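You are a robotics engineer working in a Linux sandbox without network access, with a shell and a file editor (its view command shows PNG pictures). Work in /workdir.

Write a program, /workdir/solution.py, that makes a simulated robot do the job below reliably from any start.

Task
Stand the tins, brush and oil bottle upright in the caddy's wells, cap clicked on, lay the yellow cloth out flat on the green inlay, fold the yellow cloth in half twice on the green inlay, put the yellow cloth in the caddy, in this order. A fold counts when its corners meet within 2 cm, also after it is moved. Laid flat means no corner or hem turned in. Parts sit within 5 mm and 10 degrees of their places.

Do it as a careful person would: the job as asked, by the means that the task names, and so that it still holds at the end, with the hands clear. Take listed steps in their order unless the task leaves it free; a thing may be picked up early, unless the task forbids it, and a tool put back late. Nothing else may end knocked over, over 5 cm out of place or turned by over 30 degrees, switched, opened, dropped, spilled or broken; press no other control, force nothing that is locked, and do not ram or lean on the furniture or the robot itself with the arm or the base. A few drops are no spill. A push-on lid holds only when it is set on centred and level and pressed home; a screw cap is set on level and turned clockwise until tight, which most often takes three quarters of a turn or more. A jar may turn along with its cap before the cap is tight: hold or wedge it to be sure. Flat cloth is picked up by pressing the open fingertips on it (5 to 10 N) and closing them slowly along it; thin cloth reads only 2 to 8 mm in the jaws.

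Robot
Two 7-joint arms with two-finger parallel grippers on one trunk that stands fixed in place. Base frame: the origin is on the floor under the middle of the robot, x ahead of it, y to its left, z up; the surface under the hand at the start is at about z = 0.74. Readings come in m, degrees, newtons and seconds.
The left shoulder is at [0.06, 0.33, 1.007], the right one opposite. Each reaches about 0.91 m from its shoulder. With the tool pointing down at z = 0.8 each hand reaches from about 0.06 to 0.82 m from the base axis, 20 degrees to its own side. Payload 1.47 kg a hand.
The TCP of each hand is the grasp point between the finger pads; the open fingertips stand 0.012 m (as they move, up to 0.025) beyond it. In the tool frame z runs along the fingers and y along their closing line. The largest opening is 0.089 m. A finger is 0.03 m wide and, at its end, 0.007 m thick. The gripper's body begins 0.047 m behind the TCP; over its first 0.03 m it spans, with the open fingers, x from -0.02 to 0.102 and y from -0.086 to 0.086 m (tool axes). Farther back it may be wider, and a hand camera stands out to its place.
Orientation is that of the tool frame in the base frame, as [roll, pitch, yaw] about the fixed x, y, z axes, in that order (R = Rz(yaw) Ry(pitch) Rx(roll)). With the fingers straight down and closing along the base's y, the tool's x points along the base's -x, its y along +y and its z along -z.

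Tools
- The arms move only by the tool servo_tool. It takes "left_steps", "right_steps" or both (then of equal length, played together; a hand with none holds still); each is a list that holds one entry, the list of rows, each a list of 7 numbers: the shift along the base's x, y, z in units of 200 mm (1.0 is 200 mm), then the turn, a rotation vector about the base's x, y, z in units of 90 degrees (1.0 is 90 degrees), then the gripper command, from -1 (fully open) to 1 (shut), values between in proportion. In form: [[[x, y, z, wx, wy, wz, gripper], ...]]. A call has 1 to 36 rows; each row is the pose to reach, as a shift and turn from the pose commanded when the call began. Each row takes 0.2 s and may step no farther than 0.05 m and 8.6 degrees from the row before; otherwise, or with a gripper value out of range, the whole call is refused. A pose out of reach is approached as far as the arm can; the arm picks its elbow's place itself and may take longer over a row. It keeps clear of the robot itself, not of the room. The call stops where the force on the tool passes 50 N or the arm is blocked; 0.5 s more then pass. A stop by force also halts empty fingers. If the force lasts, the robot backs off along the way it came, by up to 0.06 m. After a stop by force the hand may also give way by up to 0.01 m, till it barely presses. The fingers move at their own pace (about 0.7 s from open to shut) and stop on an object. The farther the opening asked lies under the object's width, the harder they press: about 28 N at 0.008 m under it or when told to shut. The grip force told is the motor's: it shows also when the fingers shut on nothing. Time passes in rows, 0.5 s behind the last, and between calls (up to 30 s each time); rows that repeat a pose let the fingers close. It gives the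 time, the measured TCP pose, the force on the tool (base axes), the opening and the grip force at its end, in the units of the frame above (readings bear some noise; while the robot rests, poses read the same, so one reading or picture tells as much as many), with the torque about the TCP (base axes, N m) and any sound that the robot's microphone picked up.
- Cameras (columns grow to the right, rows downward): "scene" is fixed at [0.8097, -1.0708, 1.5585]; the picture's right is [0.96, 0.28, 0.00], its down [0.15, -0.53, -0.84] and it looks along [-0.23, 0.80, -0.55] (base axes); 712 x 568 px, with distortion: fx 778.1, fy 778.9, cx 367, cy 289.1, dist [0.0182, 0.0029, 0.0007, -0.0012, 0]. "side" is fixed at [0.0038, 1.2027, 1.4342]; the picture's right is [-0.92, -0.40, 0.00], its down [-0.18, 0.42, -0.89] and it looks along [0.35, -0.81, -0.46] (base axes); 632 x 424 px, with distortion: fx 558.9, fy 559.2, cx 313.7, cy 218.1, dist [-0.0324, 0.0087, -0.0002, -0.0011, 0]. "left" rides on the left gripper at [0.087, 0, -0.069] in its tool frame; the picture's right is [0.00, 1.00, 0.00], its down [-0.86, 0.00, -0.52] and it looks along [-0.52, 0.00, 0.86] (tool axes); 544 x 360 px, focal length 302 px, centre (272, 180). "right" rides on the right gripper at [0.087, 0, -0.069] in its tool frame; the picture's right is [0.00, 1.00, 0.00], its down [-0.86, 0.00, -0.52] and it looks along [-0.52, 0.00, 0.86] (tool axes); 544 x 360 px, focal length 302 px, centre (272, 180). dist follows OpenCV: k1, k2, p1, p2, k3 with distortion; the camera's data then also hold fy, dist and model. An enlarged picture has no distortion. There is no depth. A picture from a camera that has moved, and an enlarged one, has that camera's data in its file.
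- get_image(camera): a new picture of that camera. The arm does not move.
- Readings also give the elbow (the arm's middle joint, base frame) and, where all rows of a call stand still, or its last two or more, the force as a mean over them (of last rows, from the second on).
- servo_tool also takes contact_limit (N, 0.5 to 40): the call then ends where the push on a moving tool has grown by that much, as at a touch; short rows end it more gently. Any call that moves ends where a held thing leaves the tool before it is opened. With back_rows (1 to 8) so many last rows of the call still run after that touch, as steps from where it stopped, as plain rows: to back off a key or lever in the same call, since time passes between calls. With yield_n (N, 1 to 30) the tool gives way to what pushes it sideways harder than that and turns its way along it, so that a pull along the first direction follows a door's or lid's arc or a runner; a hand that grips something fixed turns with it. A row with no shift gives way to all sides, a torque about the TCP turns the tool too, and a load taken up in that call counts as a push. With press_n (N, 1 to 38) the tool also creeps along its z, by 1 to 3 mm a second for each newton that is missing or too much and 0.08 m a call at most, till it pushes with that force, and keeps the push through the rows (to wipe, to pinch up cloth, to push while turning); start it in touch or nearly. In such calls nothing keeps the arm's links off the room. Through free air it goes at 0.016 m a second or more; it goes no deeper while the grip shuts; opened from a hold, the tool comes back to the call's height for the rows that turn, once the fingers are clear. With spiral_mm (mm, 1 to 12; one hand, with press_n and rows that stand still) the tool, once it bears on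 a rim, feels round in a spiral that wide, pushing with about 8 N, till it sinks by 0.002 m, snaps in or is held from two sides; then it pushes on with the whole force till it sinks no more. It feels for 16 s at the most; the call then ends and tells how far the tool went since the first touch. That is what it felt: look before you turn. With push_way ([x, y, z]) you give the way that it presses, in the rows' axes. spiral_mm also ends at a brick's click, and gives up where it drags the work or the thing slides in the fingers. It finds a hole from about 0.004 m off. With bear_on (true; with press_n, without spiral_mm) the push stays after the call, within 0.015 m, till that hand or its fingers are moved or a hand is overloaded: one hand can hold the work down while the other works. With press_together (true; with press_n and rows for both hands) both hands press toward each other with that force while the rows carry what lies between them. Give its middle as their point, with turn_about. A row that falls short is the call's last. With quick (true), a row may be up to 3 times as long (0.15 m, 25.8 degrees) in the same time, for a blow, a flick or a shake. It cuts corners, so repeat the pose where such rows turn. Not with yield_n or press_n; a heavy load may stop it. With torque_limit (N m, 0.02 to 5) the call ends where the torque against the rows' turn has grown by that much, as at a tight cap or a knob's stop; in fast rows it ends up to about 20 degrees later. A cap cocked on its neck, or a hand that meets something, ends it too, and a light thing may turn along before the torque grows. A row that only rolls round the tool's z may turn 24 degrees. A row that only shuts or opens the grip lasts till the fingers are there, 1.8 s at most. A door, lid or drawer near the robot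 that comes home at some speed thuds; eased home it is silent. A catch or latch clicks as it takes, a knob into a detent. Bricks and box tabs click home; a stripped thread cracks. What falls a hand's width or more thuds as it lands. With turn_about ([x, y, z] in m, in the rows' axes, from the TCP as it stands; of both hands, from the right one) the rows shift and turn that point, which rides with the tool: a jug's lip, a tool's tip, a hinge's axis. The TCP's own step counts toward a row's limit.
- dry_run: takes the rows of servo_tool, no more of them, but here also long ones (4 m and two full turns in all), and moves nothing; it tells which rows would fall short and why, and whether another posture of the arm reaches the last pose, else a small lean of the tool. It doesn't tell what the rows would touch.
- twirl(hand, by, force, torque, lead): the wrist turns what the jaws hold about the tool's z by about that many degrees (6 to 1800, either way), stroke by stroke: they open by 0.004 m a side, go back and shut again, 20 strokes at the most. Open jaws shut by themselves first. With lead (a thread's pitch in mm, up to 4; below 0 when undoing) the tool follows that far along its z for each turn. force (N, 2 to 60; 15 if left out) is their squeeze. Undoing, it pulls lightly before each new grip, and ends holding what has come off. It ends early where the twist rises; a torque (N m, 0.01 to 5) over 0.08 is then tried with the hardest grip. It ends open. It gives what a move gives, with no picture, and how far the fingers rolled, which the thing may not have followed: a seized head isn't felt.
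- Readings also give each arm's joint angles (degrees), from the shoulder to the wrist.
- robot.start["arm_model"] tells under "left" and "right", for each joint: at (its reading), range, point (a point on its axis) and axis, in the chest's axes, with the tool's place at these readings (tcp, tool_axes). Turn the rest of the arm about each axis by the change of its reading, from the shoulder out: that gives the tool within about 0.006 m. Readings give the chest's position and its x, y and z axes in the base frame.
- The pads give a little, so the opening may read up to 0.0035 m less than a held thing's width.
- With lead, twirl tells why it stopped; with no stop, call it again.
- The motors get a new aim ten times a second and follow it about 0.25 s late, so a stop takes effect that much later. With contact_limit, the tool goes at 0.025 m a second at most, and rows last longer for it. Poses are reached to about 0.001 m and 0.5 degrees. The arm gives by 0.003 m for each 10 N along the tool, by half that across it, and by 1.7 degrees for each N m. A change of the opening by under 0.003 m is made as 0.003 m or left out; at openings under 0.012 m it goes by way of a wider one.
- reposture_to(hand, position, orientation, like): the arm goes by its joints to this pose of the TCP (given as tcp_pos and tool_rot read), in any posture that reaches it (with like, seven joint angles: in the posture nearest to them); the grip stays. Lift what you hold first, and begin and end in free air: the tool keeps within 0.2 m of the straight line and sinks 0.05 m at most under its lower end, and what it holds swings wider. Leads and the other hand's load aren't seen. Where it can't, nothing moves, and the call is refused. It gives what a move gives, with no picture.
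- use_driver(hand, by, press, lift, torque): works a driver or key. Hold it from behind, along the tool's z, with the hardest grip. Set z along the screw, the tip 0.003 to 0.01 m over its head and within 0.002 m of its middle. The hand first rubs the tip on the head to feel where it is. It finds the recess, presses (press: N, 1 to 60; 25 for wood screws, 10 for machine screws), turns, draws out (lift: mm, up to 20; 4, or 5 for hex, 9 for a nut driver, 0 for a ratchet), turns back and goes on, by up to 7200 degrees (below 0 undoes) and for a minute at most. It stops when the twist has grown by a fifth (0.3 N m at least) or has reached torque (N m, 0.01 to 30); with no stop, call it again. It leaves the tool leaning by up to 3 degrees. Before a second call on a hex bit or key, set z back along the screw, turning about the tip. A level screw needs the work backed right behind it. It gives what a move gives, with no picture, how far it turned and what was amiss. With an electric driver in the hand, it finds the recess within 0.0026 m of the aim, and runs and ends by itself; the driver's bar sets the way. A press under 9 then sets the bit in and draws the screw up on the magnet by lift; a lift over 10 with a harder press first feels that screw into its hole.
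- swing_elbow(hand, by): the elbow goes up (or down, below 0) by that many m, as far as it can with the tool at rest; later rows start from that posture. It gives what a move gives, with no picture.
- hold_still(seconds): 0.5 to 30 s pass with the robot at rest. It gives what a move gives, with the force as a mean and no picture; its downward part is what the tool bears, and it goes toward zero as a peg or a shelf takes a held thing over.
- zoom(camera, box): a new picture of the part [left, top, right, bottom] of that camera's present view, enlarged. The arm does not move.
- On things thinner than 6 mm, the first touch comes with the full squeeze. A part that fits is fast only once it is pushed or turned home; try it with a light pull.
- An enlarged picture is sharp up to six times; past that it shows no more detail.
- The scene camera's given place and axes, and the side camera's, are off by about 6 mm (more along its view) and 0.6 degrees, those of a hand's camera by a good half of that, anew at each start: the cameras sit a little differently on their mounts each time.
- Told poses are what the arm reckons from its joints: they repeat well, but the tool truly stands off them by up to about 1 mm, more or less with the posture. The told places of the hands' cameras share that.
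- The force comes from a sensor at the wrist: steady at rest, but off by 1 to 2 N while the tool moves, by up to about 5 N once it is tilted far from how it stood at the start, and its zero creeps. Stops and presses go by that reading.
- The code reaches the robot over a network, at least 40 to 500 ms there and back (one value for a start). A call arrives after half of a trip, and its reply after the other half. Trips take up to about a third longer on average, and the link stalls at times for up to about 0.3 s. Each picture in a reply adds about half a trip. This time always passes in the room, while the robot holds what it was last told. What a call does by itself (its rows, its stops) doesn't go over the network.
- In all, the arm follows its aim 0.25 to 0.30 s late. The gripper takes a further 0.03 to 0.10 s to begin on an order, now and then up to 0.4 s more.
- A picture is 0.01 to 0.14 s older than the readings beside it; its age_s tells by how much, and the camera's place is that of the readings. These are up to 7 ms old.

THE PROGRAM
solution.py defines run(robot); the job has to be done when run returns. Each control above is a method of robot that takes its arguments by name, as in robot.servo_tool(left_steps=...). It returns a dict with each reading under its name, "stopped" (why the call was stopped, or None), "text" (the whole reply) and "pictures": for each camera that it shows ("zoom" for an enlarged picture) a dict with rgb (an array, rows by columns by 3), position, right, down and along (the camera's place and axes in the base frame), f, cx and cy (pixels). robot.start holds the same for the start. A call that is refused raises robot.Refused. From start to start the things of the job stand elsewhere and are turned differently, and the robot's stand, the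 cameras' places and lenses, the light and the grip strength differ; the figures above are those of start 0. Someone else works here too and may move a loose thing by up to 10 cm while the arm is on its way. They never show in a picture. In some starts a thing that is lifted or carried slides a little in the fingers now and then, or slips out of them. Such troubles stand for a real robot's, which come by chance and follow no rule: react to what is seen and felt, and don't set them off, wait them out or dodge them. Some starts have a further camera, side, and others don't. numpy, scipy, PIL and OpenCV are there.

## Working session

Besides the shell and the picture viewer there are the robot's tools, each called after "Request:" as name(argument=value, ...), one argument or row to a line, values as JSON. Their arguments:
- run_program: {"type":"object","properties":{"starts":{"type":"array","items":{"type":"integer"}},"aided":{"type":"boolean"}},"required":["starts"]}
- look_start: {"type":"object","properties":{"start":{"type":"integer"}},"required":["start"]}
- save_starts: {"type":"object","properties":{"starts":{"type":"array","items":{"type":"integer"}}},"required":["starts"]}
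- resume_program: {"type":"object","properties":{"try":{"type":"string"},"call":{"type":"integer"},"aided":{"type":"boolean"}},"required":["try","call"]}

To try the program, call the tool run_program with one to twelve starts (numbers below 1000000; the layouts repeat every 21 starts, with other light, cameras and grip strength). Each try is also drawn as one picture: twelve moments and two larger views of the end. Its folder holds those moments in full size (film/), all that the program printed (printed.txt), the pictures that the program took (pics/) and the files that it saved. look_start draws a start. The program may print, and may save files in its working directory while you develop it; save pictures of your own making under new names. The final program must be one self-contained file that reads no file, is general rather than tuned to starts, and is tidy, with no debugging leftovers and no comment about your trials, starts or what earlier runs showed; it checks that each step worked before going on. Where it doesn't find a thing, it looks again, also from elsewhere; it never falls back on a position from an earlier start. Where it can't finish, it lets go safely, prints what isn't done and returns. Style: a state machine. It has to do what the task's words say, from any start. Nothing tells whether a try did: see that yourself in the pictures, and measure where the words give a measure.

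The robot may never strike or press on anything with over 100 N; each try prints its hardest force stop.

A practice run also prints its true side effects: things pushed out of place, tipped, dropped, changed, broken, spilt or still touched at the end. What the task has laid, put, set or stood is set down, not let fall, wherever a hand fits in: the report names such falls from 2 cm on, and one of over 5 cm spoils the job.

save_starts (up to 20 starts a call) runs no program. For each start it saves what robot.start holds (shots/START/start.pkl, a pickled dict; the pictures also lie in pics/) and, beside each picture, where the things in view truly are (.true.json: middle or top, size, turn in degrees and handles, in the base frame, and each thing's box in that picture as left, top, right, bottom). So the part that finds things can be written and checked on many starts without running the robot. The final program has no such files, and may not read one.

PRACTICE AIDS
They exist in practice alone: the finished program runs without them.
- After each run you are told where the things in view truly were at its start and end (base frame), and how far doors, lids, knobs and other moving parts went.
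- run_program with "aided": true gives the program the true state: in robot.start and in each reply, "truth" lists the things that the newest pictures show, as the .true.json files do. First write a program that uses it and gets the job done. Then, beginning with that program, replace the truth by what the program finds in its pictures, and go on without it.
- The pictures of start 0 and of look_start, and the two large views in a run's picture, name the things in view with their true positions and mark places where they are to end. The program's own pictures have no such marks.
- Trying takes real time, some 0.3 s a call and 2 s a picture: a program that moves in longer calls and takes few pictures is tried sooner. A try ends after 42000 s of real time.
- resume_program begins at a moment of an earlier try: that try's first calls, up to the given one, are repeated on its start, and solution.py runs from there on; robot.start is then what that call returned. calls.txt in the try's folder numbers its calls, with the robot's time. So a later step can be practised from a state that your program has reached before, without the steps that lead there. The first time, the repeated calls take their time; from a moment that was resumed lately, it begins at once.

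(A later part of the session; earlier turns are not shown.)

```bash
cd /workdir; cat src/70_cloth.py src/75_pincher.py src/90_job.py
```

```text
# ----------------------------------------------------------------------------
# Seeing the inlay and the cloth
# ----------------------------------------------------------------------------

LONG, SHORT = 0.412, 0.297
FARTHEST = 0.858
Corner = collections.namedtuple("Corner", "tip sides sharp")


def farthest(hand, y):
    """The greatest x at which a hand can work on the table, along the line y."""
    return SHOULDER[hand][0] + np.sqrt(FARTHEST ** 2 - (y - SHOULDER[hand][1]) ** 2)


def cloth_coloured(rgb):
    r, g, b, _ = shares(rgb)
    return (r - b > 0.22) & (r > g) & (r - g < 0.25)


class Inlay:
    """The green inlay: its corner nearest to the robot's right, and the lane on it that is free of other things."""

    def __init__(self, near, right, left, others):
        self.near, self.right, self.left, self.others = near, right, left, others

    @classmethod
    def find(cls, view, table):
        plan = Plan((0.15, -0.5), (1.1, 0.7), 0.002)
        points = plan.points(table)
        seen = view.sees(points)
        green, yellow = (view.sample(view.colours[name], points) > 0.5 for name in ("green", "yellow"))
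        found = pieces(opened(closed(green, 3), 4), 15000)
        if not found:
            return None
        edges = []
        for mask, valid in ((found[0], seen & ~yellow), (found[0].T, (seen & ~yellow).T)):
            first, lines = mask.argmax(0), np.arange(mask.shape[1])
            bordered = (first > 5) & valid[first - 5, lines]
            if bordered.sum() < 40:
                return None
            edges.append(np.percentile(first[bordered], 15) - 1.5)
        near, right = plan.place(edges)
        ahead, aside = points[..., 0] - near, points[..., 1] - right
        lane = (ahead > 0.01) & (ahead < 0.5) & (aside > SHORT) & (aside < 0.6)
        others = points[opened(lane & seen & ~found[0] & ~closed(yellow, 3), 6)]
        return cls(near, right, others[:, 1].min(initial=right + 0.6), others[::150] + 0.02 * UP)

    def middle(self, span):
        """The y along which a cloth of this width is laid: well onto the inlay, as far as the right arm reaches."""
        handy = np.sqrt((FARTHEST - 0.015) ** 2 - (self.near + LONG - SHOULDER["right"][0]) ** 2) + SHOULDER["right"][1]
        return min(np.clip(handy, self.right + 0.02, self.right + 0.05) + span / 2, (self.right + self.left) / 2)

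    def overhang(self, points):
        """How far points lie beyond the lane's near, right and left border."""
        return np.array([self.near - points[:, 0].min(), self.right - points[:, 1].min(), points[:, 1].max() - self.left])

    def clearance(self, centres, radii):
        return gap_between((centres, radii), (self.others, np.full(len(self.others), 0.02))) if len(self.others) else 1.0


class Sheet:
    """The cloth as it is seen from above: its outline on the table, and the corners of that outline."""

    def __init__(self, plan, picture, mask, whole):
        self.plan, self.picture, self.mask, self.whole = plan, picture, mask, whole
        self.area = mask.sum() * plan.cell ** 2
        self.middle = plan.place(np.argwhere(mask).mean(0))
        border = ndimage.gaussian_filter1d(plan.place(outline(mask)), 1.5, axis=0, mode="wrap")
        run = np.concatenate([[0], np.cumsum(np.linalg.norm(np.roll(border, -1, 0) - border, axis=1))])
        marks = np.arange(0, run[-1], 0.001)
        self.border = np.stack([np.interp(marks, run[:-1], c, period=run[-1]) for c in border.T], 1)

    @classmethod
    def find(cls, views, plan, level):
        """The largest yellow patch; each picture fills in what those before it do not show."""
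        picture, seen = np.zeros((*plan.shape, 3), np.uint8), np.zeros(plan.shape, bool)
        for view in views:
            laid, valid = plan.lay(view, level)
            picture[valid & ~seen] = np.clip(laid * (view.grey.mean() / view.grey), 0, 255)[valid & ~seen]
            seen |= valid
        found = pieces(opened(cloth_coloured(picture) & seen, 1), 0.006 / plan.cell ** 2)
        if not found:
            return None
        mask = ndimage.binary_fill_holes(found[0])
        return cls(plan, picture, mask, not (mask & ~ndimage.binary_erosion(seen, iterations=5)).any())

    def corners(self):
        """The outline's outward bends; `sharp` (0 to 1) tells how much each is like one of the cloth's own."""
        border, found = self.border, []
        back, on = np.roll(border, 18, 0) - border, np.roll(border, -18, 0) - border
        cosine = (back * on).sum(1) / np.linalg.norm(back, axis=1) / np.linalg.norm(on, axis=1)
        outer = self.plan.value(self.mask, border + (back + on) / 3) > 0.5
        peaks = (cosine == ndimage.maximum_filter1d(cosine, 25, mode="wrap")) & (cosine > -0.88) & outer
        for k in np.flatnonzero(peaks):
            runs = [border[(k + s * np.arange(5, 27)) % len(border)] for s in (-1, 1)]
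            sides = np.array([unit(run[11:].mean(0) - run[:11].mean(0)) for run in runs])
            normals = np.array([across(side) for side in sides])
            feet = np.array([run.mean(0) for run in runs])
            tip = np.linalg.lstsq(normals, (normals * feet).sum(1), rcond=None)[0]
            angle = np.degrees(np.arccos(np.clip(sides[0] @ sides[1], -1, 1)))
            blunt = np.linalg.norm(border - tip, axis=1).min()
            sharp = ramp(angle, 120, 100) * ramp(angle, 20, 70) * ramp(blunt, 0.009, 0.004)
            found.append(Corner(tip if blunt < 0.004 else border[k], sides, float(sharp)))
        return found

    def box(self):
        """The corners of the smallest rectangle round the outline: near right, near left, far left, far right."""
        points = cv2.boxPoints(cv2.minAreaRect((1000 * self.border).astype(np.float32))) / 1000
        return np.array(sorted(points, key=lambda p: (225 + 45 - azimuth(p - points.mean(0))) % 360), float)

    def quad(self):
        """Like the box, but with each side laid along the outline."""
        sides = []
        for a, b in zip(self.box, np.roll(self.box, -1, 0)):
            share = (self.border - a) @ (b - a) / norm(b - a) ** 2
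            depth = np.abs((self.border - a) @ across(unit(b - a)))
            points = self.border[(np.abs(share - 0.5) < 0.43) & (depth < 0.045)]
            if len(points) < 500 * norm(b - a):
                return self.box
            fit = cv2.fitLine((1000 * points).astype(np.float32), cv2.DIST_HUBER, 1.5, 0.01, 0.001).ravel()
            sides.append((*across(fit[:2]), across(fit[:2]) @ fit[2:] / 1000))
        return np.array([np.linalg.solve(pair[:, :2], pair[:, 2]) for pair in np.stack([np.roll(sides, 1, 0), sides], 1)])

    def point(self, ahead, aside):
        """A point by its shares of the way from the near side to the far one, and from the right to the left."""
        return np.array([(1 - ahead) * (1 - aside), (1 - ahead) * aside, ahead * aside, ahead * (1 - aside)]) @ self.quad

    def length(self, aside=0.5):
        return norm(self.point(1, aside) - self.point(0, aside))

    def width(self, ahead=0.5):
        return norm(self.point(ahead, 1) - self.point(ahead, 0))

    def off_outline(self, xy):
        return float(np.linalg.norm(self.border - xy, axis=1).min())

    @property
    def nearly_open(self):
        return self.area > max(0.76 * LONG * SHORT, 0.93 * self.length() * self.width())

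    def shortfalls(self):
        """How much is missing of the whole cloth at the places (ahead, aside) of its far end, sides and corners."""
        length, width = (LONG, SHORT) if self.length() > self.width() else (SHORT, LONG)
        missing = {(1, aside): length - self.length(aside) for aside in (0.2, 0.8)}
        missing.update({(ahead, aside): width - self.width(ahead) for ahead in (0.3, 0.7) for aside in (0, 1)})
        missing.update({place: self.off_outline(self.point(*place)) - 0.002 for place in itertools.product((0, 1), (0, 1))})
        return missing

    @property
    def flat(self):
        return self.area > 0.97 * LONG * SHORT and max(self.shortfalls().values()) < 0.0105

    @property
    def skew(self):
        """How far the far side stands to the left of the near one."""
        return (self.point(1, 0.5) - self.point(0, 0.5)) @ unit(self.point(0.5, 1) - self.point(0.5, 0))

    @property
    def doubled(self):
        """Whether it lies folded in even layers, which a pinch at its border would take together."""
        size = sorted((self.length(), self.width()))
        halves = np.array([(LONG / 2, SHORT), (SHORT / 2, LONG), (SHORT / 2, LONG / 2)])
        return self.area > 0.88 * np.prod(size) and np.abs(halves - size).max(1).min() < 0.025

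    @property
    def spine(self):
        """The middle of the twice folded cloth's long side that lies ahead or to the right, and the way from it inward."""
        ends = [(0.5, 0), (0.5, 1)] if self.length() > self.width() else [(1, 0.5), (0, 0.5)]
        return self.point(*ends[0]), unit(self.point(*ends[1]) - self.point(*ends[0]))

    def misfit(self, folds):
        """How far apart the corners are after one or two folds, by how much larger than due the cloth looks."""
        lengths, widths = ([side(share) for share in (0.1, 0.9)] for side in (self.length, self.width))
        if folds == 2 and lengths < widths:
            lengths, widths = widths, lengths
        length, width = LONG / 2 + 0.003, SHORT if folds == 1 else SHORT / 2 + 0.003
        along, aside = np.abs(np.subtract(lengths, length)).max(), np.abs(np.subtract(widths, width)).max()
        return np.hypot(2 * along, folds * aside) + (self.area < 0.93 * length * width)


# ----------------------------------------------------------------------------
# Looking at the cloth, pinching it and letting it go
# ----------------------------------------------------------------------------

# Where the cloth is pinched, the azimuth along which the jaws had best close, and from how wide.
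Pinch = collections.namedtuple("Pinch", "point way opening")
DOWN = [0, 0, -1]


def pinching(pinch, level, face, lean):
    """The pose whose fingertips rest on both sides of the pinch's point."""
    q = pose((0, 0, 0), face, lean, pinch.opening)
    heel = -PAD * np.clip(lean / 8, -1, 1)
    q[:3] = at(pinch.point, level) - axes(q) @ [heel, 0, tip_length(pinch.opening)]
    q[:2] -= 0.008 * np.clip(lean / 15, -1, 1) * heading(face)
    return q


def resting(hand, q, level, by=(0.0, 0.0), opening=0.0):
    """The pose with its tips shifted, and its lowest point at a level."""
    q = moved(by_tip(hand, at(tip_of(q)[:2] + by, level + 0.003), q[3], q[4:6]), opening=opening)
    return moved(q, UP * (level - lowest(q)))


class Hold:
    """The poses in which both hands have the cloth, to be carried about as one."""

    def __init__(self, poses, table):
        self.poses, self.table = poses, table
        left, right = (tip_of(poses[h])[:2] for h in HANDS)
        self.middle, self.span, self.line = (left + right) / 2, norm(left - right), 90 + wrap(azimuth(left - right) - 90)

    def at(self, xy, height, line=90.0, back=0.0):
        """The poses with their middle over xy, the left hand at the azimuth `line` from the right one,
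        and the fingers leaned back toward the cloth that they draw."""
        turn = line - self.line
        spin, half = turning(np.radians(turn) * UP)[:2, :2], heading(line) * self.span / 2
        return {h: by_tip(h, at(xy + SIDE[h] * half, self.table + height), q[3] + turn, spin @ q[4:6] + back * heading(line + 90))
                for h, q in self.poses.items()}

    def straighten(self, xy, height):
        """Takes as much lean out of the hands as they can do without, side by side over xy."""
        leaning = self.poses
        for share in np.linspace(0, 1, 5):
            self.poses = {h: pose(q, q[3], share * q[4:6], q[6]) for h, q in leaning.items()}
            if arms_gap(*self.at(xy, height).values()) > 0.03:
                break

    def lifting(self, xy, height):
        """The stations that lift the cloth and turn it on the way to xy, till the hands stand abreast."""
        first = min(height, 0.15)
        return [self.at(self.middle + share * (xy - self.middle), first + share * (height - first),
                        self.line + share * (90 - self.line)) for share in np.linspace(0, 1, 6)]


class Pincher:
    def __init__(self, scout):
        self.scout, self.arms, self.eyes, self.room = scout, scout.arms, scout.eyes, scout.room
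        self.inlay = None

    def overview(self, xy):
        view = self.scout.view_of("left", at(xy, self.room.table), 0.48, (0, -8, -16, -24), (0,))
        if view is None:
            raise Trouble("the left hand cannot look at the inlay")
        return view

    def find_inlay(self):
        for x, y in ((-0.09, 0.3), (-0.15, 0.2), (0.0, 0.35)):
            self.inlay = Inlay.find(self.overview(self.room.caddy.top[:2] + (x, y)), self.room.table)
            if self.inlay:
                log('   inlay', self.inlay.near, self.inlay.right, self.inlay.left, len(self.inlay.others), self.room.caddy.top, self.room.caddy.yaw, self.eyes.correction['left'].tolist())  #DBG
                return
        raise Trouble("the inlay was not found")

    def look(self):
        """The cloth as it lies now, from as many places as it takes to see all of it."""
        inlay, level = self.inlay, self.room.table + 0.002
        plan = Plan((inlay.near - 0.1, inlay.right - 0.3), (inlay.near + 0.62, inlay.right + 0.6), 0.001)
        spots = np.array([(0.17, 0.18), (0.05, 0.18), (0.3, 0.18), (0.2, -0.02), (0.2, 0.38)]) + (inlay.near, inlay.right)
        self.scout.travel({"left": viewing(at(spots[0], level), 0.48), "right": Scout.PARKED["right"]})
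        views = []
        for spot in spots:
            views.append(self.overview(spot))
            sheet = Sheet.find(views, plan, level)
            if sheet and sheet.whole:
                break
        if sheet is None:
            raise Trouble("the cloth was not found")
        if len(views) == 1:
            low, high = sheet.border.min(0) - 0.015, sheet.border.max(0) + 0.015
            views.insert(0, self.eyes.zoom("left", views[0], np.array([at(low, level), at(high, level)])))
            sheet = Sheet.find(views, plan, level) or sheet
        logsheet(self, sheet, views)  #DBG
        return sheet

    def trails(self):
        """Whether the scene camera shows cloth at the table's edge."""
        inlay, view = self.inlay, self.eyes.look("scene")
        strip = Plan((inlay.near - 0.05, inlay.right - 0.02), (inlay.near + 0.005, inlay.left + 0.02), 0.004)
        return cloth_coloured(strip.lay(view, self.room.table)[0] * (view.grey.mean() / view.grey)).sum() > 12

    def wrists_clear(self, poses):
        return all(norm(q[4:6]) < 50 and self.room.clearance(*wrist_spheres(h, q)) > 0.01 for h, q in poses.items())

    def stances(self, hand, pinch, turn=0.0, offs=(0,)):
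        """Poses for a pinch with their costs, cheapest first; the hand has to be free to turn on by `turn`."""
< truncated lines 292-297 >
...(pinch, level, face, lean)
                if abs(face - out) < 160 and abs(face + turn - out) < 155 and in_reach(hand, q) and self.wrists_clear({hand: q}):
                    centres, radii = hand_spheres(moved(q, 0.004 * UP))
                    if min(self.room.clearance(centres, radii), self.inlay.clearance(centres, radii)) > 0.0035:
                        found.append((abs(off) / 25 + abs(lean) / 30 + (lean / 40) ** 2 + abs(face + turn / 2 - out) / 300, q))
        return sorted(found, key=lambda f: f[0])[:30]

    def holds_for(self, pinches, xy, height, offs=(0,)):
        """The handiest holds at two pinches, {hand: pinch}, that can be lifted to over xy: [(cost, hold)]."""
        turn = wrap(90 - azimuth(pinches["left"].point - pinches["right"].point))
        options = [[(cost, q, arm_spheres(h, q)) for cost, q in self.stances(h, pinches[h], turn, offs)] for h in HANDS]
        found = []
        for (a, left, first), (b, right, second) in sorted(itertools.product(*options), key=lambda o: o[0][0] + o[1][0])[:150]:
            hold = Hold({"left": left, "right": right}, self.room.table)
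            gap = gap_between(first, second)
            if gap > 0.015 and all(abs(left[3] - h.poses["left"][3]) + abs(right[3] - h.poses["right"][3]) > 40 for _, h in found):
                gap = min([gap] + [arms_gap(*poses.values()) for poses in hold.lifting(xy, height)])
                found += [(a + b + 20 * max(0, 0.04 - gap), hold)] * (gap > 0.01)
            if len(found) == 3:
                break
        return found

    def approach(self, poses, onward=()):
        """Brings the hands to just over poses, each from its own side, if the arms can go there and onward."""
        over = {h: moved(q, 0.03 * UP) for h, q in poses.items()}
        aside = {h: drawn_in(h, moved(q, (-0.04, 0.1 * SIDE[h], 0.1))) for h, q in over.items()}
        for via in (None, aside):
            way = self.scout.way_to(over, via=via)
            apart = len(poses) == 1 or all(arms_gap(station["left"], station["right"]) > 0.012 for station in way)
            if apart and self.arms.can_follow(by_hand(way + [poses, *onward])):
                self.arms.go(by_hand(way))
                return True
        return False

    def load(self, hand):
        """The force on a hand, and the torque about its fingertips."""
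        q, force = self.arms.pose(hand), self.arms.force(hand)
        return np.array([force, self.arms.read(hand, "ft_torque") - np.cross(tip_of(q) - q[:3], force)])

    def press(self, poses, force):
        """Comes down from just over poses and presses on the cloth, rocking each hand until both of its
        fingertips bear alike. Returns the reading that stands for the force."""
        arms = self.arms
        arms.go({h: [moved(q, 0.013 * UP)] for h, q in poses.items()}, step=0.012)
        idle = {h: self.load(h) for h in poses}
        reading = float(np.clip(force + np.mean([load[0, 2] for load in idle.values()]), 2, 30))
        rock = {h: np.zeros(7) for h in poses}
        arms.move({h: [moved(q, 0.005 * UP)] for h, q in poses.items()})
        for _ in range(7):
            arms.move({h: [arms.pose(h) + rock[h]] * 4 for h in poses}, press_n=reading, push_way=DOWN)
            even = True
            for h, q in poses.items():
                push, torque = self.load(h) - idle[h]
                line, lever = unit(axes(q)[:2, 1]), q[6] / 2 + 0.0035
                uneven = across(torque) @ line / (force * lever)
                rock[h][4:6] = line * np.clip(uneven, -1, 1) * 0.9
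                even &= push[2] > 0.6 * force and (abs(uneven) < 0.15 or q[6] == 0)
                log('   press', h, round(push[2], 1), round(uneven, 2), arms.pose(h)[4:6].round(2))  #DBG
            if even:
                break
        return reading

    def holds(self, hand):
        return 0.0007 < self.arms.width(hand) < 0.02 and self.arms.opening[hand] < 0.001

    def pinch(self, poses, force, inward=None, lift=0.025):
        """Presses the open fingertips on the cloth, shuts them slowly, and once more where the cloth
        has given way and left them slack; then lifts it a little. A hand that has a way inward keeps
        that finger still, and sweeps the cloth's edge toward it with the other."""
        arms = self.arms
        drift = {h: at(inward[h], 0) * q[6] / 2 if inward else np.zeros(3) for h, q in poses.items()}
        reading = self.press(poses, force)
        arms.move({h: [moved(arms.pose(h), share * drift[h], opening=q[6] * (1 - share)) for share in (*np.linspace(0, 1, 9), 1, 1)]
                   for h, q in poses.items()}, press_n=reading, push_way=DOWN)
        for _ in range(3):
            slack = [h for h in poses if arms.read(h, "finger_force") < 16]
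            if slack:
                log('   SLACK', [(arms.width(h), float(arms.read(h, "finger_force"))) for h in slack])  #DBG
                arms.move({h: [moved(arms.pose(h), opening=opening) for opening in (0.007, 0.0, 0.0)] for h in slack})
        arms.move({h: [arms.pose(h)] * 3 for h in poses}, press_n=3, push_way=DOWN)
        arms.go({h: [moved(arms.pose(h), share * lift * UP) for share in (0.4, 1)] for h in poses})
        log('   PINCH', force, [arms.width(h) for h in poses], [q[3:].round(3).tolist() for q in poses.values()])  #DBG
        return all(self.holds(h) for h in poses)

    def carry(self, stations, **options):
        self.arms.go(by_hand(stations), **options)
        if not all(self.holds(h) for h in stations[0]):
            raise Trouble("the cloth has slipped out")

    def lowered(self, poses, height):
        return {h: resting(h, q, self.room.table + height) for h, q in poses.items()}

    def let_go(self, hands, level, stroke=(0.0, 0.0)):
        """Opens the jaws, strokes the pinched bit down with their tips at a level, and lifts them."""
        arms, ways = self.arms, {}
        for h in hands:
            q = arms.pose(h)
            way = [resting(h, q, level, share * np.array(stroke), 0.02) for share in (0.33, 0.67, 1)]
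            ways[h] = way + [moved(way[-1], 0.05 * UP)]
        arms.move({h: [moved(arms.pose(h), opening=0.014)] for h in hands})
        arms.move(ways)

    def set_down(self, hands=HANDS):
        """Lowers what the hands hold onto the inlay, where they are, and lets go."""
        self.arms.move(by_hand([self.lowered({h: self.arms.pose(h) for h in hands}, 0.012)]), step=0.02, contact_limit=8)
        self.let_go(hands, min(lowest(self.arms.pose(h)) for h in hands))

    def bring_back(self):
        """Draws cloth that one hand or both still hold over the inlay and sets it down there."""
        arms, inlay = self.arms, self.inlay
        hands = [h for h in HANDS if self.holds(h)]
        if hands:
            if len(hands) == 1:
                self.scout.park(*(h for h in HANDS if h not in hands))
            middle = np.mean([tip_of(arms.pose(h)) for h in hands], axis=0)
            spot = np.array([inlay.near + 0.28, inlay.middle(SHORT), self.room.table + 0.09])
            lift = UP * max(0, spot[2] - middle[2])
            arms.move({h: [by_tip(h, tip_of(arms.pose(h)) + by, arms.pose(h)[3], arms.pose(h)[4:6]) for by in (lift, spot - middle)]
                       for h in hands}, step=0.03)
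            self.set_down(hands)


# ----------------------------------------------------------------------------
# The job, as a state machine: each state does one step, checks it and names the next state
# ----------------------------------------------------------------------------

class Job:
    SETBACKS, TAKES, ROUNDS = 9, 14, 45
    MISFIT = {1: 0.016, 2: 0.022}

    def __init__(self, robot):
        self.arms, self.room = Arms(robot), Room()
        self.scout = Scout(self.arms, Eyes(self.arms), self.room)
        self.stower, self.folder = Stower(self.scout), Folder(self.scout)
        self.setbacks, self.takes = collections.Counter(), collections.Counter()
        self.part = self.held = self.sheet = None
        self.clicked = self.settled = self.done = False
        self.folds = self.rounds = self.pulls = 0
        self.areas = []

    def run(self):
        state = self.get_ready
        while state:
            log('=====', state.__name__, self.part and self.part.name, _N[0])  #DBG
            try:
                state = state()
            except Trouble as trouble:
                state = self.recover(trouble)

    def recover(self, trouble):
        """Empties the hands and takes the job up again by looking, unless this step has failed too often."""
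        print(f"Setback: {trouble}")
        log('TROUBLE', trouble)  #DBG
        self.setbacks[self.part] += 1
        try:
            for hand in HANDS:
                self.arms.unlock(hand)
            if self.stower.holds():
                self.stower.put_back()
            elif self.stower.route:
                self.stower.let_go()
            elif self.folder.inlay:
                self.folder.bring_back()
        except Trouble as more:
            print(f"Setback: {more}")
        if self.setbacks[self.part] > self.SETBACKS:
            return self.finish
        if self.setbacks[None] % 3 == 2:
            self.folds = 0
        if self.room.caddy is None:
            return self.get_ready
        if self.part:
            return self.search_part
        return self.look_at_cloth if self.folder.inlay else self.find_inlay

    def get_ready(self):
        self.scout.travel({"left": Scout.PARKED["left"], "right": viewing((0.5, -0.27, self.room.table), 0.48, 90)})
        self.scout.measure_caddy()
        return self.next_part

    # The tins, the brush, the bottle and its cap

    def next_part(self):
        self.part = next((shape for shape in PARTS if shape not in self.room.stowed), None)
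        if self.part is None:
            return self.find_inlay
        return self.locate_part if self.part in self.room.places else self.search_part

    def search_part(self):
        self.stower.survey(self.part)
        return self.locate_part

    def locate_part(self):
        if not self.stower.locate(self.part):
            raise Trouble(f"the {self.part.name} or a thing near it is not where it was seen")
        (centre, axis), goal = self.room.places[self.part], self.room.goal(self.part)
        return self.check_part if norm(centre - goal[0]) < 0.004 and axis[2] > 0.98 else self.take_part

    def take_part(self):
        self.takes[self.part] += 1
        if self.takes[self.part] > self.TAKES:
            return self.finish
        self.stower.plan(self.part)
        self.held = self.stower.pick(self.part)
        return self.carry_part

    def carry_part(self):
        self.stower.carry(self.part)
        self.held = self.stower.regard_held(self.part, self.held)
        return self.put_part

    def put_part(self):
        goal = self.stower.route.goal
        self.stower.put(self.part, self.held, goal)
        return self.locate_part if self.room.caddy.over_tray(goal[0]) else self.check_part

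    def check_part(self):
        if not self.stower.is_home(self.part):
            self.scout.measure_caddy()
            if not self.stower.is_home(self.part, (-25, 20)):
                raise Trouble(f"the {self.part.name} does not stand in its place")
        if self.part is CAP and not self.clicked:
            return self.click_cap
        self.room.stowed.append(self.part)
        return self.next_part

    def click_cap(self):
        self.clicked = self.stower.press_cap()
        if not self.clicked:
            raise Trouble("the cap was not heard to click")
        return self.check_part

    # The cloth

    def find_inlay(self):
        self.scout.park("right")
        self.scout.calibrate_left()
        self.folder.find_inlay()
        return self.look_at_cloth

    def look_at_cloth(self):
        """Checks the last step on the cloth, and goes back as far as is needed if it did not work."""
        sheet = self.sheet = self.folder.look()
        overhang = self.folder.inlay.overhang(sheet.border)
        while self.folds and sheet.misfit(self.folds) > self.MISFIT[self.folds]:
            self.folds -= 1
        if self.folds == 2:
            return self.check_cloth if self.room.caddy.over_tray(at(sheet.middle, 0)) else self.stow_cloth
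        if self.folds == 1:
            return self.fold_cloth
        laid_out = sheet.area > 0.96 * LONG * SHORT and sheet.length() > sheet.width()
        if not self.settled and (laid_out or overhang[0] > 0.018):
            return self.settle_cloth
        if laid_out and sheet.flat and overhang.max() < 0.008 and (self.folder.turned_over or len(self.areas) > 6):
            return self.square_cloth if abs(sheet.skew) > 0.002 and self.pulls < 3 else self.fold_cloth
        return self.spread_cloth if self.rounds < self.ROUNDS else self.finish

    def spread_cloth(self):
        """Lays the cloth out anew: by two corners, or by one where it lies doubled or gets no more open."""
        self.rounds, self.pulls, self.settled = self.rounds + 1, 0, False
        self.areas.append(self.sheet.area / (LONG * SHORT))
        stuck = len(self.areas) > 3 and np.ptp(self.areas[-3:]) < 0.04 and self.areas[-1] < 0.92
        if stuck or self.sheet.doubled or len(self.areas) > 10:
            self.areas = []
            self.folder.shake_out(self.sheet)
        else:
            self.folder.spread(self.sheet)
        return self.look_at_cloth

    def settle_cloth(self):
        self.settled = True
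        self.folder.settle(self.sheet)
        return self.look_at_cloth

    def square_cloth(self):
        self.pulls += 1
        self.folder.square(self.sheet)
        return self.look_at_cloth

    def fold_cloth(self):
        self.folds, self.areas = self.folds + 1, []
        (self.folder.fold_first if self.folds == 1 else self.folder.fold_second)(self.sheet)
        return self.look_at_cloth

    def stow_cloth(self):
        self.scout.park("left")
        if not self.scout.caddy_stands(self.folder.view_tray()):
            self.scout.measure_caddy()
            return self.look_at_cloth
        self.folder.stow(self.sheet)
        return self.check_cloth

    def check_cloth(self):
        sheet = self.folder.in_tray()
        self.done = sheet is not None and sheet.misfit(2) < self.MISFIT[2]
        self.folds = 0
        return self.finish if self.done else self.look_at_cloth

    def finish(self):
        """Clears the hands and tells what is left undone."""
        with contextlib.suppress(Trouble):
            self.scout.park(*HANDS)
        undone = [f"the {shape.name} is not in its place" for shape in PARTS if shape not in self.room.stowed]
        undone += ["the cloth is not folded and in the caddy"] * (not self.done)
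        print("Not done: " + "; ".join(undone) + "." if undone else "The job is done.")


def run(robot):
    truth0(robot)  #DBG
    Job(robot).run()
```

```bash
cd /workdir; cat src/10_motion.py; cat dev/debug.py
```

```text
import collections
import contextlib
import functools
import itertools

import cv2
import numpy as np
from scipy import ndimage
from scipy.spatial.transform import Rotation

# ----------------------------------------------------------------------------
# Geometry of the robot
#
# A hand pose is the vector [x, y, z, face, lean_x, lean_y, opening]: the TCP,
# the azimuth of the camera's side of the hand, the lean of the fingers from
# straight down (degrees, toward where they point) and the jaws' opening.
# ----------------------------------------------------------------------------

HANDS = ("left", "right")
SIDE = {"left": 1, "right": -1}
SHOULDER = {h: np.array([0.06, 0.33 * SIDE[h], 1.007]) for h in HANDS}
WIDE = 0.089
PAD = 0.0147
REACH = 0.632
UP = np.array([0.0, 0.0, 1.0])
CAMERA_MOUNT = np.array([0.087, 0.0, -0.069])


class Trouble(Exception):
    """A step did not work out; the state machine decides what comes next."""


def norm(v):
    return float(np.linalg.norm(v))


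def unit(v):
    v = np.asarray(v, float)
    return v / (np.linalg.norm(v) + 1e-12)


def heading(degrees):
    return np.array([np.cos(np.radians(degrees)), np.sin(np.radians(degrees))])


def azimuth(v):
    return float(np.degrees(np.arctan2(v[1], v[0])))


def wrap(degrees, period=360.0):
    return (degrees + period / 2) % period - period / 2


def across(v):
    return np.array([-v[1], v[0]])


def at(xy, z):
    return np.array([xy[0], xy[1], z], float)


def pose(p, face=0.0, lean=(0.0, 0.0), opening=WIDE):
    """A hand pose. A single number as lean tips the fingers toward the camera's side."""
    if np.isscalar(lean):
        lean = lean * heading(face)
    return np.array([p[0], p[1], p[2], face, lean[0], lean[1], opening], float)


def moved(q, by=(0.0, 0.0, 0.0), z=None, opening=None):
    q = np.array(q, float)
    q[:3] += by
    if z is not None:
        q[2] = z
    if opening is not None:
        q[6] = opening
    return q


def lean_matrix(lean):
    return Rotation.from_rotvec([lean[1], -lean[0], 0.0], degrees=True).as_matrix()


def axes(q):
    """The tool's axes (columns) in the base frame."""
    c, s = heading(q[3])
    return lean_matrix(q[4:6]) @ np.array([[c, s, 0.0], [s, -c, 0.0], [0.0, 0.0, -1.0]])


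def face_and_lean(frame, near):
    z = frame[:, 2]
    lean = unit(z[:2]) * np.degrees(np.arccos(np.clip(-z[2], -1, 1)))
    face = azimuth(lean_matrix(lean).T @ frame[:, 0])
    return near + wrap(face - near), lean


def outward(hand, p):
    return azimuth(np.asarray(p)[:2] - SHOULDER[hand][:2])


def wrist(hand, q):
    z = axes(q)[:, 2]
    flange = q[:3] - 0.247 * z
    d = at(heading(outward(hand, flange)), -0.15)
    return flange - 0.076 * unit(d - (d @ z) * z)


def in_reach(hand, q):
    return (norm(wrist(hand, q) - SHOULDER[hand]) < REACH
            and abs(q[3] - outward(hand, q)) < 160)


def drawn_in(hand, q):
    """The pose, brought toward the shoulder as far as is needed to reach it."""
    excess = norm(wrist(hand, q) - SHOULDER[hand]) - REACH + 0.01
    return moved(q, at(-max(excess, 0) * heading(outward(hand, q)), 0))


def tip_length(opening):
    """How far the fingertips stand beyond the TCP."""
    return 0.025 - 0.0131 * ((opening - 0.017) / 0.072) ** 2


def tip_of(q):
    return q[:3] + tip_length(q[6]) * axes(q)[:, 2]


def by_tip(hand, tip, face, lean=(0.0, 0.0)):
    """The pose that has the shut fingertips at a point, leaned on away from the shoulder until it is in reach."""
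    q = pose(tip, face, lean, 0.0)
    while True:
        q[:3] = tip - tip_length(0.0) * axes(q)[:, 2]
        if norm(wrist(hand, q) - SHOULDER[hand]) < REACH - 0.004 or norm(q[4:6]) > 80:
            return q
        q[4:6] += heading(outward(hand, tip))


@functools.lru_cache(maxsize=256)
def hand_model(opening):
    """Spheres (x, y, z, radius in the tool's axes) that trace the fingers and cover the rest of the hand."""
    half, tip = opening / 2, tip_length(opening)
    parts = []
    for s in (-1, 1):
        for back, thick in ((0, 0.007), (0.011, 0.01), (0.023, 0.013), (0.036, 0.016)):
            parts += [(x, s * (half + y), tip - back, 0) for x in (-PAD, -PAD / 2, 0, PAD / 2, PAD) for y in (0, thick)]
        parts += [(0, s * (half + 0.016), tip - 0.05, 0.016), (0, s * (half + 0.026), -0.062, 0.019),
                  (0, s * 0.022, -0.077, 0.03), (0, s * 0.015, -0.115, 0.04)]
    parts += [(0, 0, -z, 0.048) for z in (0.16, 0.2, 0.24, 0.28)]
    parts += [(*CAMERA_MOUNT, 0.02), (0.06, 0, -0.1, 0.014), (-0.053, 0, -0.112, 0.03)]
    return np.array(parts)


def hand_spheres(q):
    model = hand_model(round(q[6], 3))
    return q[:3] + model[:, :3] @ axes(q).T, model[:, 3]


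def lowest(q):
    centres, radii = hand_spheres(q)
    return (centres[:, 2] - radii).min()


def strain(hand, q):
    """How awkward a pose is for the arm; infinite if it is out of reach."""
    if not in_reach(hand, q):
        return np.inf
    span = norm(wrist(hand, q) - SHOULDER[hand])
    back = -q[4:6] @ heading(outward(hand, q))
    return (max(0, span - 0.57) * 15 + max(0, 0.33 - span) * 15 + max(0, back) / 25
            + max(0, abs(q[3] - outward(hand, q)) - 120) / 40)


def pose_of(hand, p, frame, opening):
    face, lean = face_and_lean(frame, outward(hand, p))
    return pose(p, face, lean, opening)


def wrist_spheres(hand, q):
    """The wrist, with the motor that stands out to one side of it or the other."""
    w = wrist(hand, q)
    side = unit(np.cross(axes(q)[:, 2], at(heading(outward(hand, w)), -0.15)))
    return w + np.outer((-0.11, 0.0, 0.11), side), np.array([0.045, 0.055, 0.045])


def arm_spheres(hand, q):
    """The hand and the forearm, with the elbow taken to be up."""
    centres, radii = hand_spheres(q)
    w = wrist(hand, q)
    span = min(norm(w - SHOULDER[hand]), 0.645)
    along = unit(w - SHOULDER[hand])
    a = (span ** 2 + 0.298 ** 2 - 0.351 ** 2) / (2 * span)
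    elbow = SHOULDER[hand] + a * along + np.sqrt(max(0.298 ** 2 - a ** 2, 0)) * unit(UP - along[2] * along)
    forearm = np.linspace(w, elbow, 8)
    return np.vstack([centres, forearm]), np.concatenate([radii, np.full(8, 0.055)])


def gap_between(a, b):
    distance = np.linalg.norm(a[0][:, None] - b[0][None], axis=2)
    return float((distance - a[1][:, None] - b[1][None]).min())


def arms_gap(left, right):
    return gap_between(arm_spheres("left", left), arm_spheres("right", right))


def by_hand(stations):
    """A list of {hand: pose} as {hand: [poses]}."""
    return {h: [poses[h] for poses in stations] for h in stations[0]}


class Arms:
    """Moves the hands along straight pieces between poses and keeps the last readings."""

    def __init__(self, robot):
        self.robot = robot
        self.readings = robot.start
        self.snaps = 0
        self.opening = {h: 0.0 if robot.start[h + "_finger_force"] > 4 else robot.start[h + "_width"]
                        for h in HANDS}

    def call(self, name, **arguments):
        try:
            reply = getattr(self.robot, name)(**arguments)
        except self.robot.Refused as refusal:
            raise Trouble(f"{name} was refused: {refusal}") from None
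        if "left_tcp_pos" in reply:
            self.readings = reply
            self.snaps += any("heard" in line and "snap" in line for line in reply["text"].splitlines())
        return reply

    def read(self, hand, name):
        return np.array(self.readings[f"{hand}_{name}"], float)

    def width(self, hand):
        return float(self.read(hand, "width"))

    def force(self, hand):
        return self.read(hand, "wrist_force")

    def frame(self, hand):
        return Rotation.from_euler("xyz", self.read(hand, "tool_rot"), degrees=True).as_matrix()

    def pose(self, hand):
        p = self.read(hand, "tcp_pos")
        roll = self.read(hand, "joint angles")[6]
        near = azimuth(p - self.read(hand, "elbow")) + SIDE[hand] * roll
        face, lean = face_and_lean(self.frame(hand), near)
        return pose(p, face, lean, self.opening[hand])

    def rows(self, ways, step, turn):
        """Cuts the ways of one or both hands into rows that they play together."""
        last = {h: self.pose(h) for h in ways}
        rows = {h: [] for h in ways}
        for goals in zip(*ways.values()):
            count = 1
            for h, q in zip(ways, goals):
                d = q - last[h]
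                count = max(count, int(np.ceil(norm(d[:3]) / step)),
                            int(np.ceil((abs(d[3]) + norm(d[4:6])) / turn)))
            for h, q in zip(ways, goals):
                rows[h] += [last[h] + (q - last[h]) * k / count for k in range(1, count + 1)]
                last[h] = q
        return rows

    def steps(self, hand, rows):
        """The rows in the servo's units; each turn is told the way round that follows on from the last."""
        p, frame = self.read(hand, "tcp_pos"), self.frame(hand)
        steps, last = [], np.zeros(3)
        for q in rows:
            turn = Rotation.from_matrix(axes(q) @ frame.T).as_rotvec(degrees=True)
            last = min(turn, turn - 360 * unit(turn), key=lambda t: norm(t - last))
            steps.append([float(v) for v in (*(q[:3] - p) / 0.2, *last / 90, np.clip(1 - 2 * q[6] / WIDE, -1, 1))])
        return [steps]

    def move(self, ways, step=0.045, turn=7.0, **options):
        """Plays ways ({hand: [poses]}); returns why it was stopped, or None."""
        rows = self.rows(ways, step, turn)
        total, done = len(next(iter(rows.values()))), 0
        while done < total:
            count = min(36, total - done)
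            for h in rows:
                start = self.pose(h)
                swing = [abs(q[3] - start[3]) + norm(q[4:6] - start[4:6]) for q in rows[h][done:done + count]]
                count = min([count] + [max(k, 1) for k, s in enumerate(swing) if s > 125])
            part = {h: rows[h][done:done + count] for h in rows}
            reply = self.call("servo_tool", **{h + "_steps": self.steps(h, part[h]) for h in part}, **options)
            for h in part:
                self.opening[h] = part[h][-1][6]
            done += count
            if reply["stopped"]:
                return reply["stopped"]
            if done < total and any(norm(self.read(h, "tcp_pos") - part[h][-1][:3]) > 0.004 for h in part):
                if any(norm(self.read(h, "tcp_pos") - part[h][-1][:3]) > 0.03 for h in part):
                    return "fell short"
                rows, done = self.rows({h: rows[h][done:] for h in rows}, step * 1.02, turn * 1.02), 0
                total = len(next(iter(rows.values())))
        return None

    def go(self, ways, slack=0.012, **options):
        """A move through free air that has to arrive."""
        stopped = self.move(ways, **options)
        for h, way in ways.items():
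            q = self.pose(h)
            if norm(q[:3] - way[-1][:3]) > slack or norm(q[3:6] - way[-1][3:6]) > 8:
                raise Trouble(f"the {h} hand did not arrive ({stopped or 'out of reach'})")

    def can_follow(self, ways):
        """Whether the robot's own check finds all of the ways in reach."""
        for coarse in (1, 1.5, 2, 3):
            rows = self.rows(ways, 0.1 * coarse, 25 * coarse)
            if all(len(part) <= 36 for part in rows.values()):
                break
        steps = {h + "_steps": self.steps(h, part[:36]) for h, part in rows.items()}
        return "every row is in reach" in self.call("dry_run", **steps)["text"]

    def shift(self, hand, by=(0.0, 0.0, 0.0), opening=None, **options):
        return self.move({hand: [moved(self.pose(hand), by, opening=opening)]}, **options)

    def reposture(self, hand, by=(0.0, 0.0, 0.0)):
        """Goes to a plain posture with the elbow up, and shifts the hand on the way."""
        joints = self.read(hand, "joint angles")
        log('   UNWIND', hand, joints)  #DBG
        with contextlib.suppress(Trouble):
            self.call("reposture_to", hand=hand, position=(self.read(hand, "tcp_pos") + by).tolist(),
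                      orientation=self.read(hand, "tool_rot").tolist(), like=[0.0, -15.0, 0.0, 115.0, 0.0, *joints[5:].tolist()])
        log('   UNWOUND', hand, self.read(hand, "joint angles"))  #DBG

    def is_wound_up(self, hand):
        return np.abs(self.read(hand, "joint angles")[[0, 2]]).max() > 135

    def unlock(self, hand):
        """Bends an elbow that has been stretched past straight, which no straight move can do."""
        if self.read(hand, "joint angles")[3] < 25:
            self.shift(hand, 0.06 * UP, step=0.01)
            self.reposture(hand, at(-0.07 * heading(outward(hand, self.pose(hand))), 0.05))

# ---- development only
import time as _time, pickle as _pickle
_LOG=open('log.txt','w')
def log(*a):
    print(*a,file=_LOG); _LOG.flush()
_call0=Arms.call
_N=[0]; _T0=_time.time(); TRUTH={}
def _call(self,name,**k):
    t=_time.time()
    try: r=_call0(self,name,**k)
    except Trouble as e:
        log('REFUSED',e); raise
    _N[0]+=1
    s=f'#{_N[0]} {name} t={r.get("time_s")} real{_time.time()-t:.0f}'
    if name=='servo_tool':
        s+=' '+str({a:b for a,b in k.items() if 'steps' not in a} or '')
        for h in HANDS:
            if h+'_steps' in k:
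                s+=f' n{len(k[h+"_steps"][0])} {h[0].upper()}{np.round(self.pose(h)[:3],4).tolist()}{np.round(self.pose(h)[3:6]).astype(int).tolist()} F{r[h+"_wrist_force"]} w{r[h+"_width"]} g{r[h+"_finger_force"]}'
        extra=[l for l in r['text'].split('\n') if not l.startswith(('time_s','left_','right_','chest','left joints','right joints'))]
        if extra: s+=' | '+' '.join(extra)[:200]
    elif name=='dry_run': s+=' '+r['text'][:400]
    else: s+=' '+str(k)
    if r.get('truth'):
        for x in r['truth']:
            TRUTH[x['name']+('T' if 'top' in x else '')]=x
    log(s)
    return r
Arms.call=_call
for _x in []: pass
def truth0(robot):
    for x in robot.start.get('truth',[]): TRUTH[x['name']+('T' if 'top' in x else '')]=x
def logcloth(tag=''):
    if 'yellow cloth' not in TRUTH: return None
    t=TRUTH['yellow cloth']; c=np.array(t['own_corners'])
    log('   CLOTH',tag,t['own_corners'],t['lies_open'],t['top_z'],'sides',np.round(np.linalg.norm(c-np.roll(c,-1,0),axis=1),3))
    return c

NAMES={POLISH:'polish tin',WAX:'wax tin',BOTTLE:'oil bottle',CAP:'black bottle cap',BRUSH:'dusting brush'}
def logtruth(shape,place):
    t=TRUTH.get(NAMES[shape])
    if t: log('      vs truth',np.round((place[0]-t['centre'])*1000,1),'truth',t['centre'],t['yaw'],t['tilt'])
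_K=[0]
def keep(tag,*things):
    _pickle.dump((things,TRUTH.get('yellow cloth')),open(f'k{_K[0]:02d}_{tag}.pkl','wb')); log('   kept',_K[0],tag); _K[0]+=1
def bare(v):
    return {k:x for k,x in v.__dict__.items() if k not in ('tones','colours','clear')}
def logsheet(F,S,views,tag='look'):
    keep(tag,[bare(v) for v in views],(F.inlay.near,F.inlay.right-0.33*(tag=='tray')))
    if S is None: return
    o=np.array([F.inlay.near,F.inlay.right]); t=TRUTH.get('yellow cloth'); s=''
    if t:
        c=np.array(t['own_corners']); d=np.linalg.norm(c[:,None]-c[None],axis=2)
        s=f" | open {t['lies_open']} c {((c-[*o,0.741])*1000).round().astype(int).tolist()} pairs {[round(1000*d[i,j]) for i,j in ((0,3),(1,2),(0,1),(2,3),(0,2),(1,3))]}"
    log(f"   SHEET k{_K[0]-1} area {S.area/LONG/SHORT:.3f} L {[round(1000*S.length(a)) for a in (0.1,0.9)]} W {[round(1000*S.width(a)) for a in (0.1,0.9)]} short {[round(v*1000) for v in S.shortfalls().values()] if S.nearly_open else ''} over {(F.inlay.overhang(S.border)*1000).round().astype(int).tolist()}"+s)
def logcloth2(F,tag):
    if 'yellow cloth' not in TRUTH: return
    F.arms.call('get_image',camera='scene'); o=np.array([F.inlay.near,F.inlay.right,0.741])
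    log('   ',tag,((np.array(TRUTH['yellow cloth']['own_corners'])-o)*1000).round().astype(int).tolist(),'tips',[((tip_of(F.arms.pose(h))-o)*1000).round().astype(int).tolist() for h in HANDS])
```

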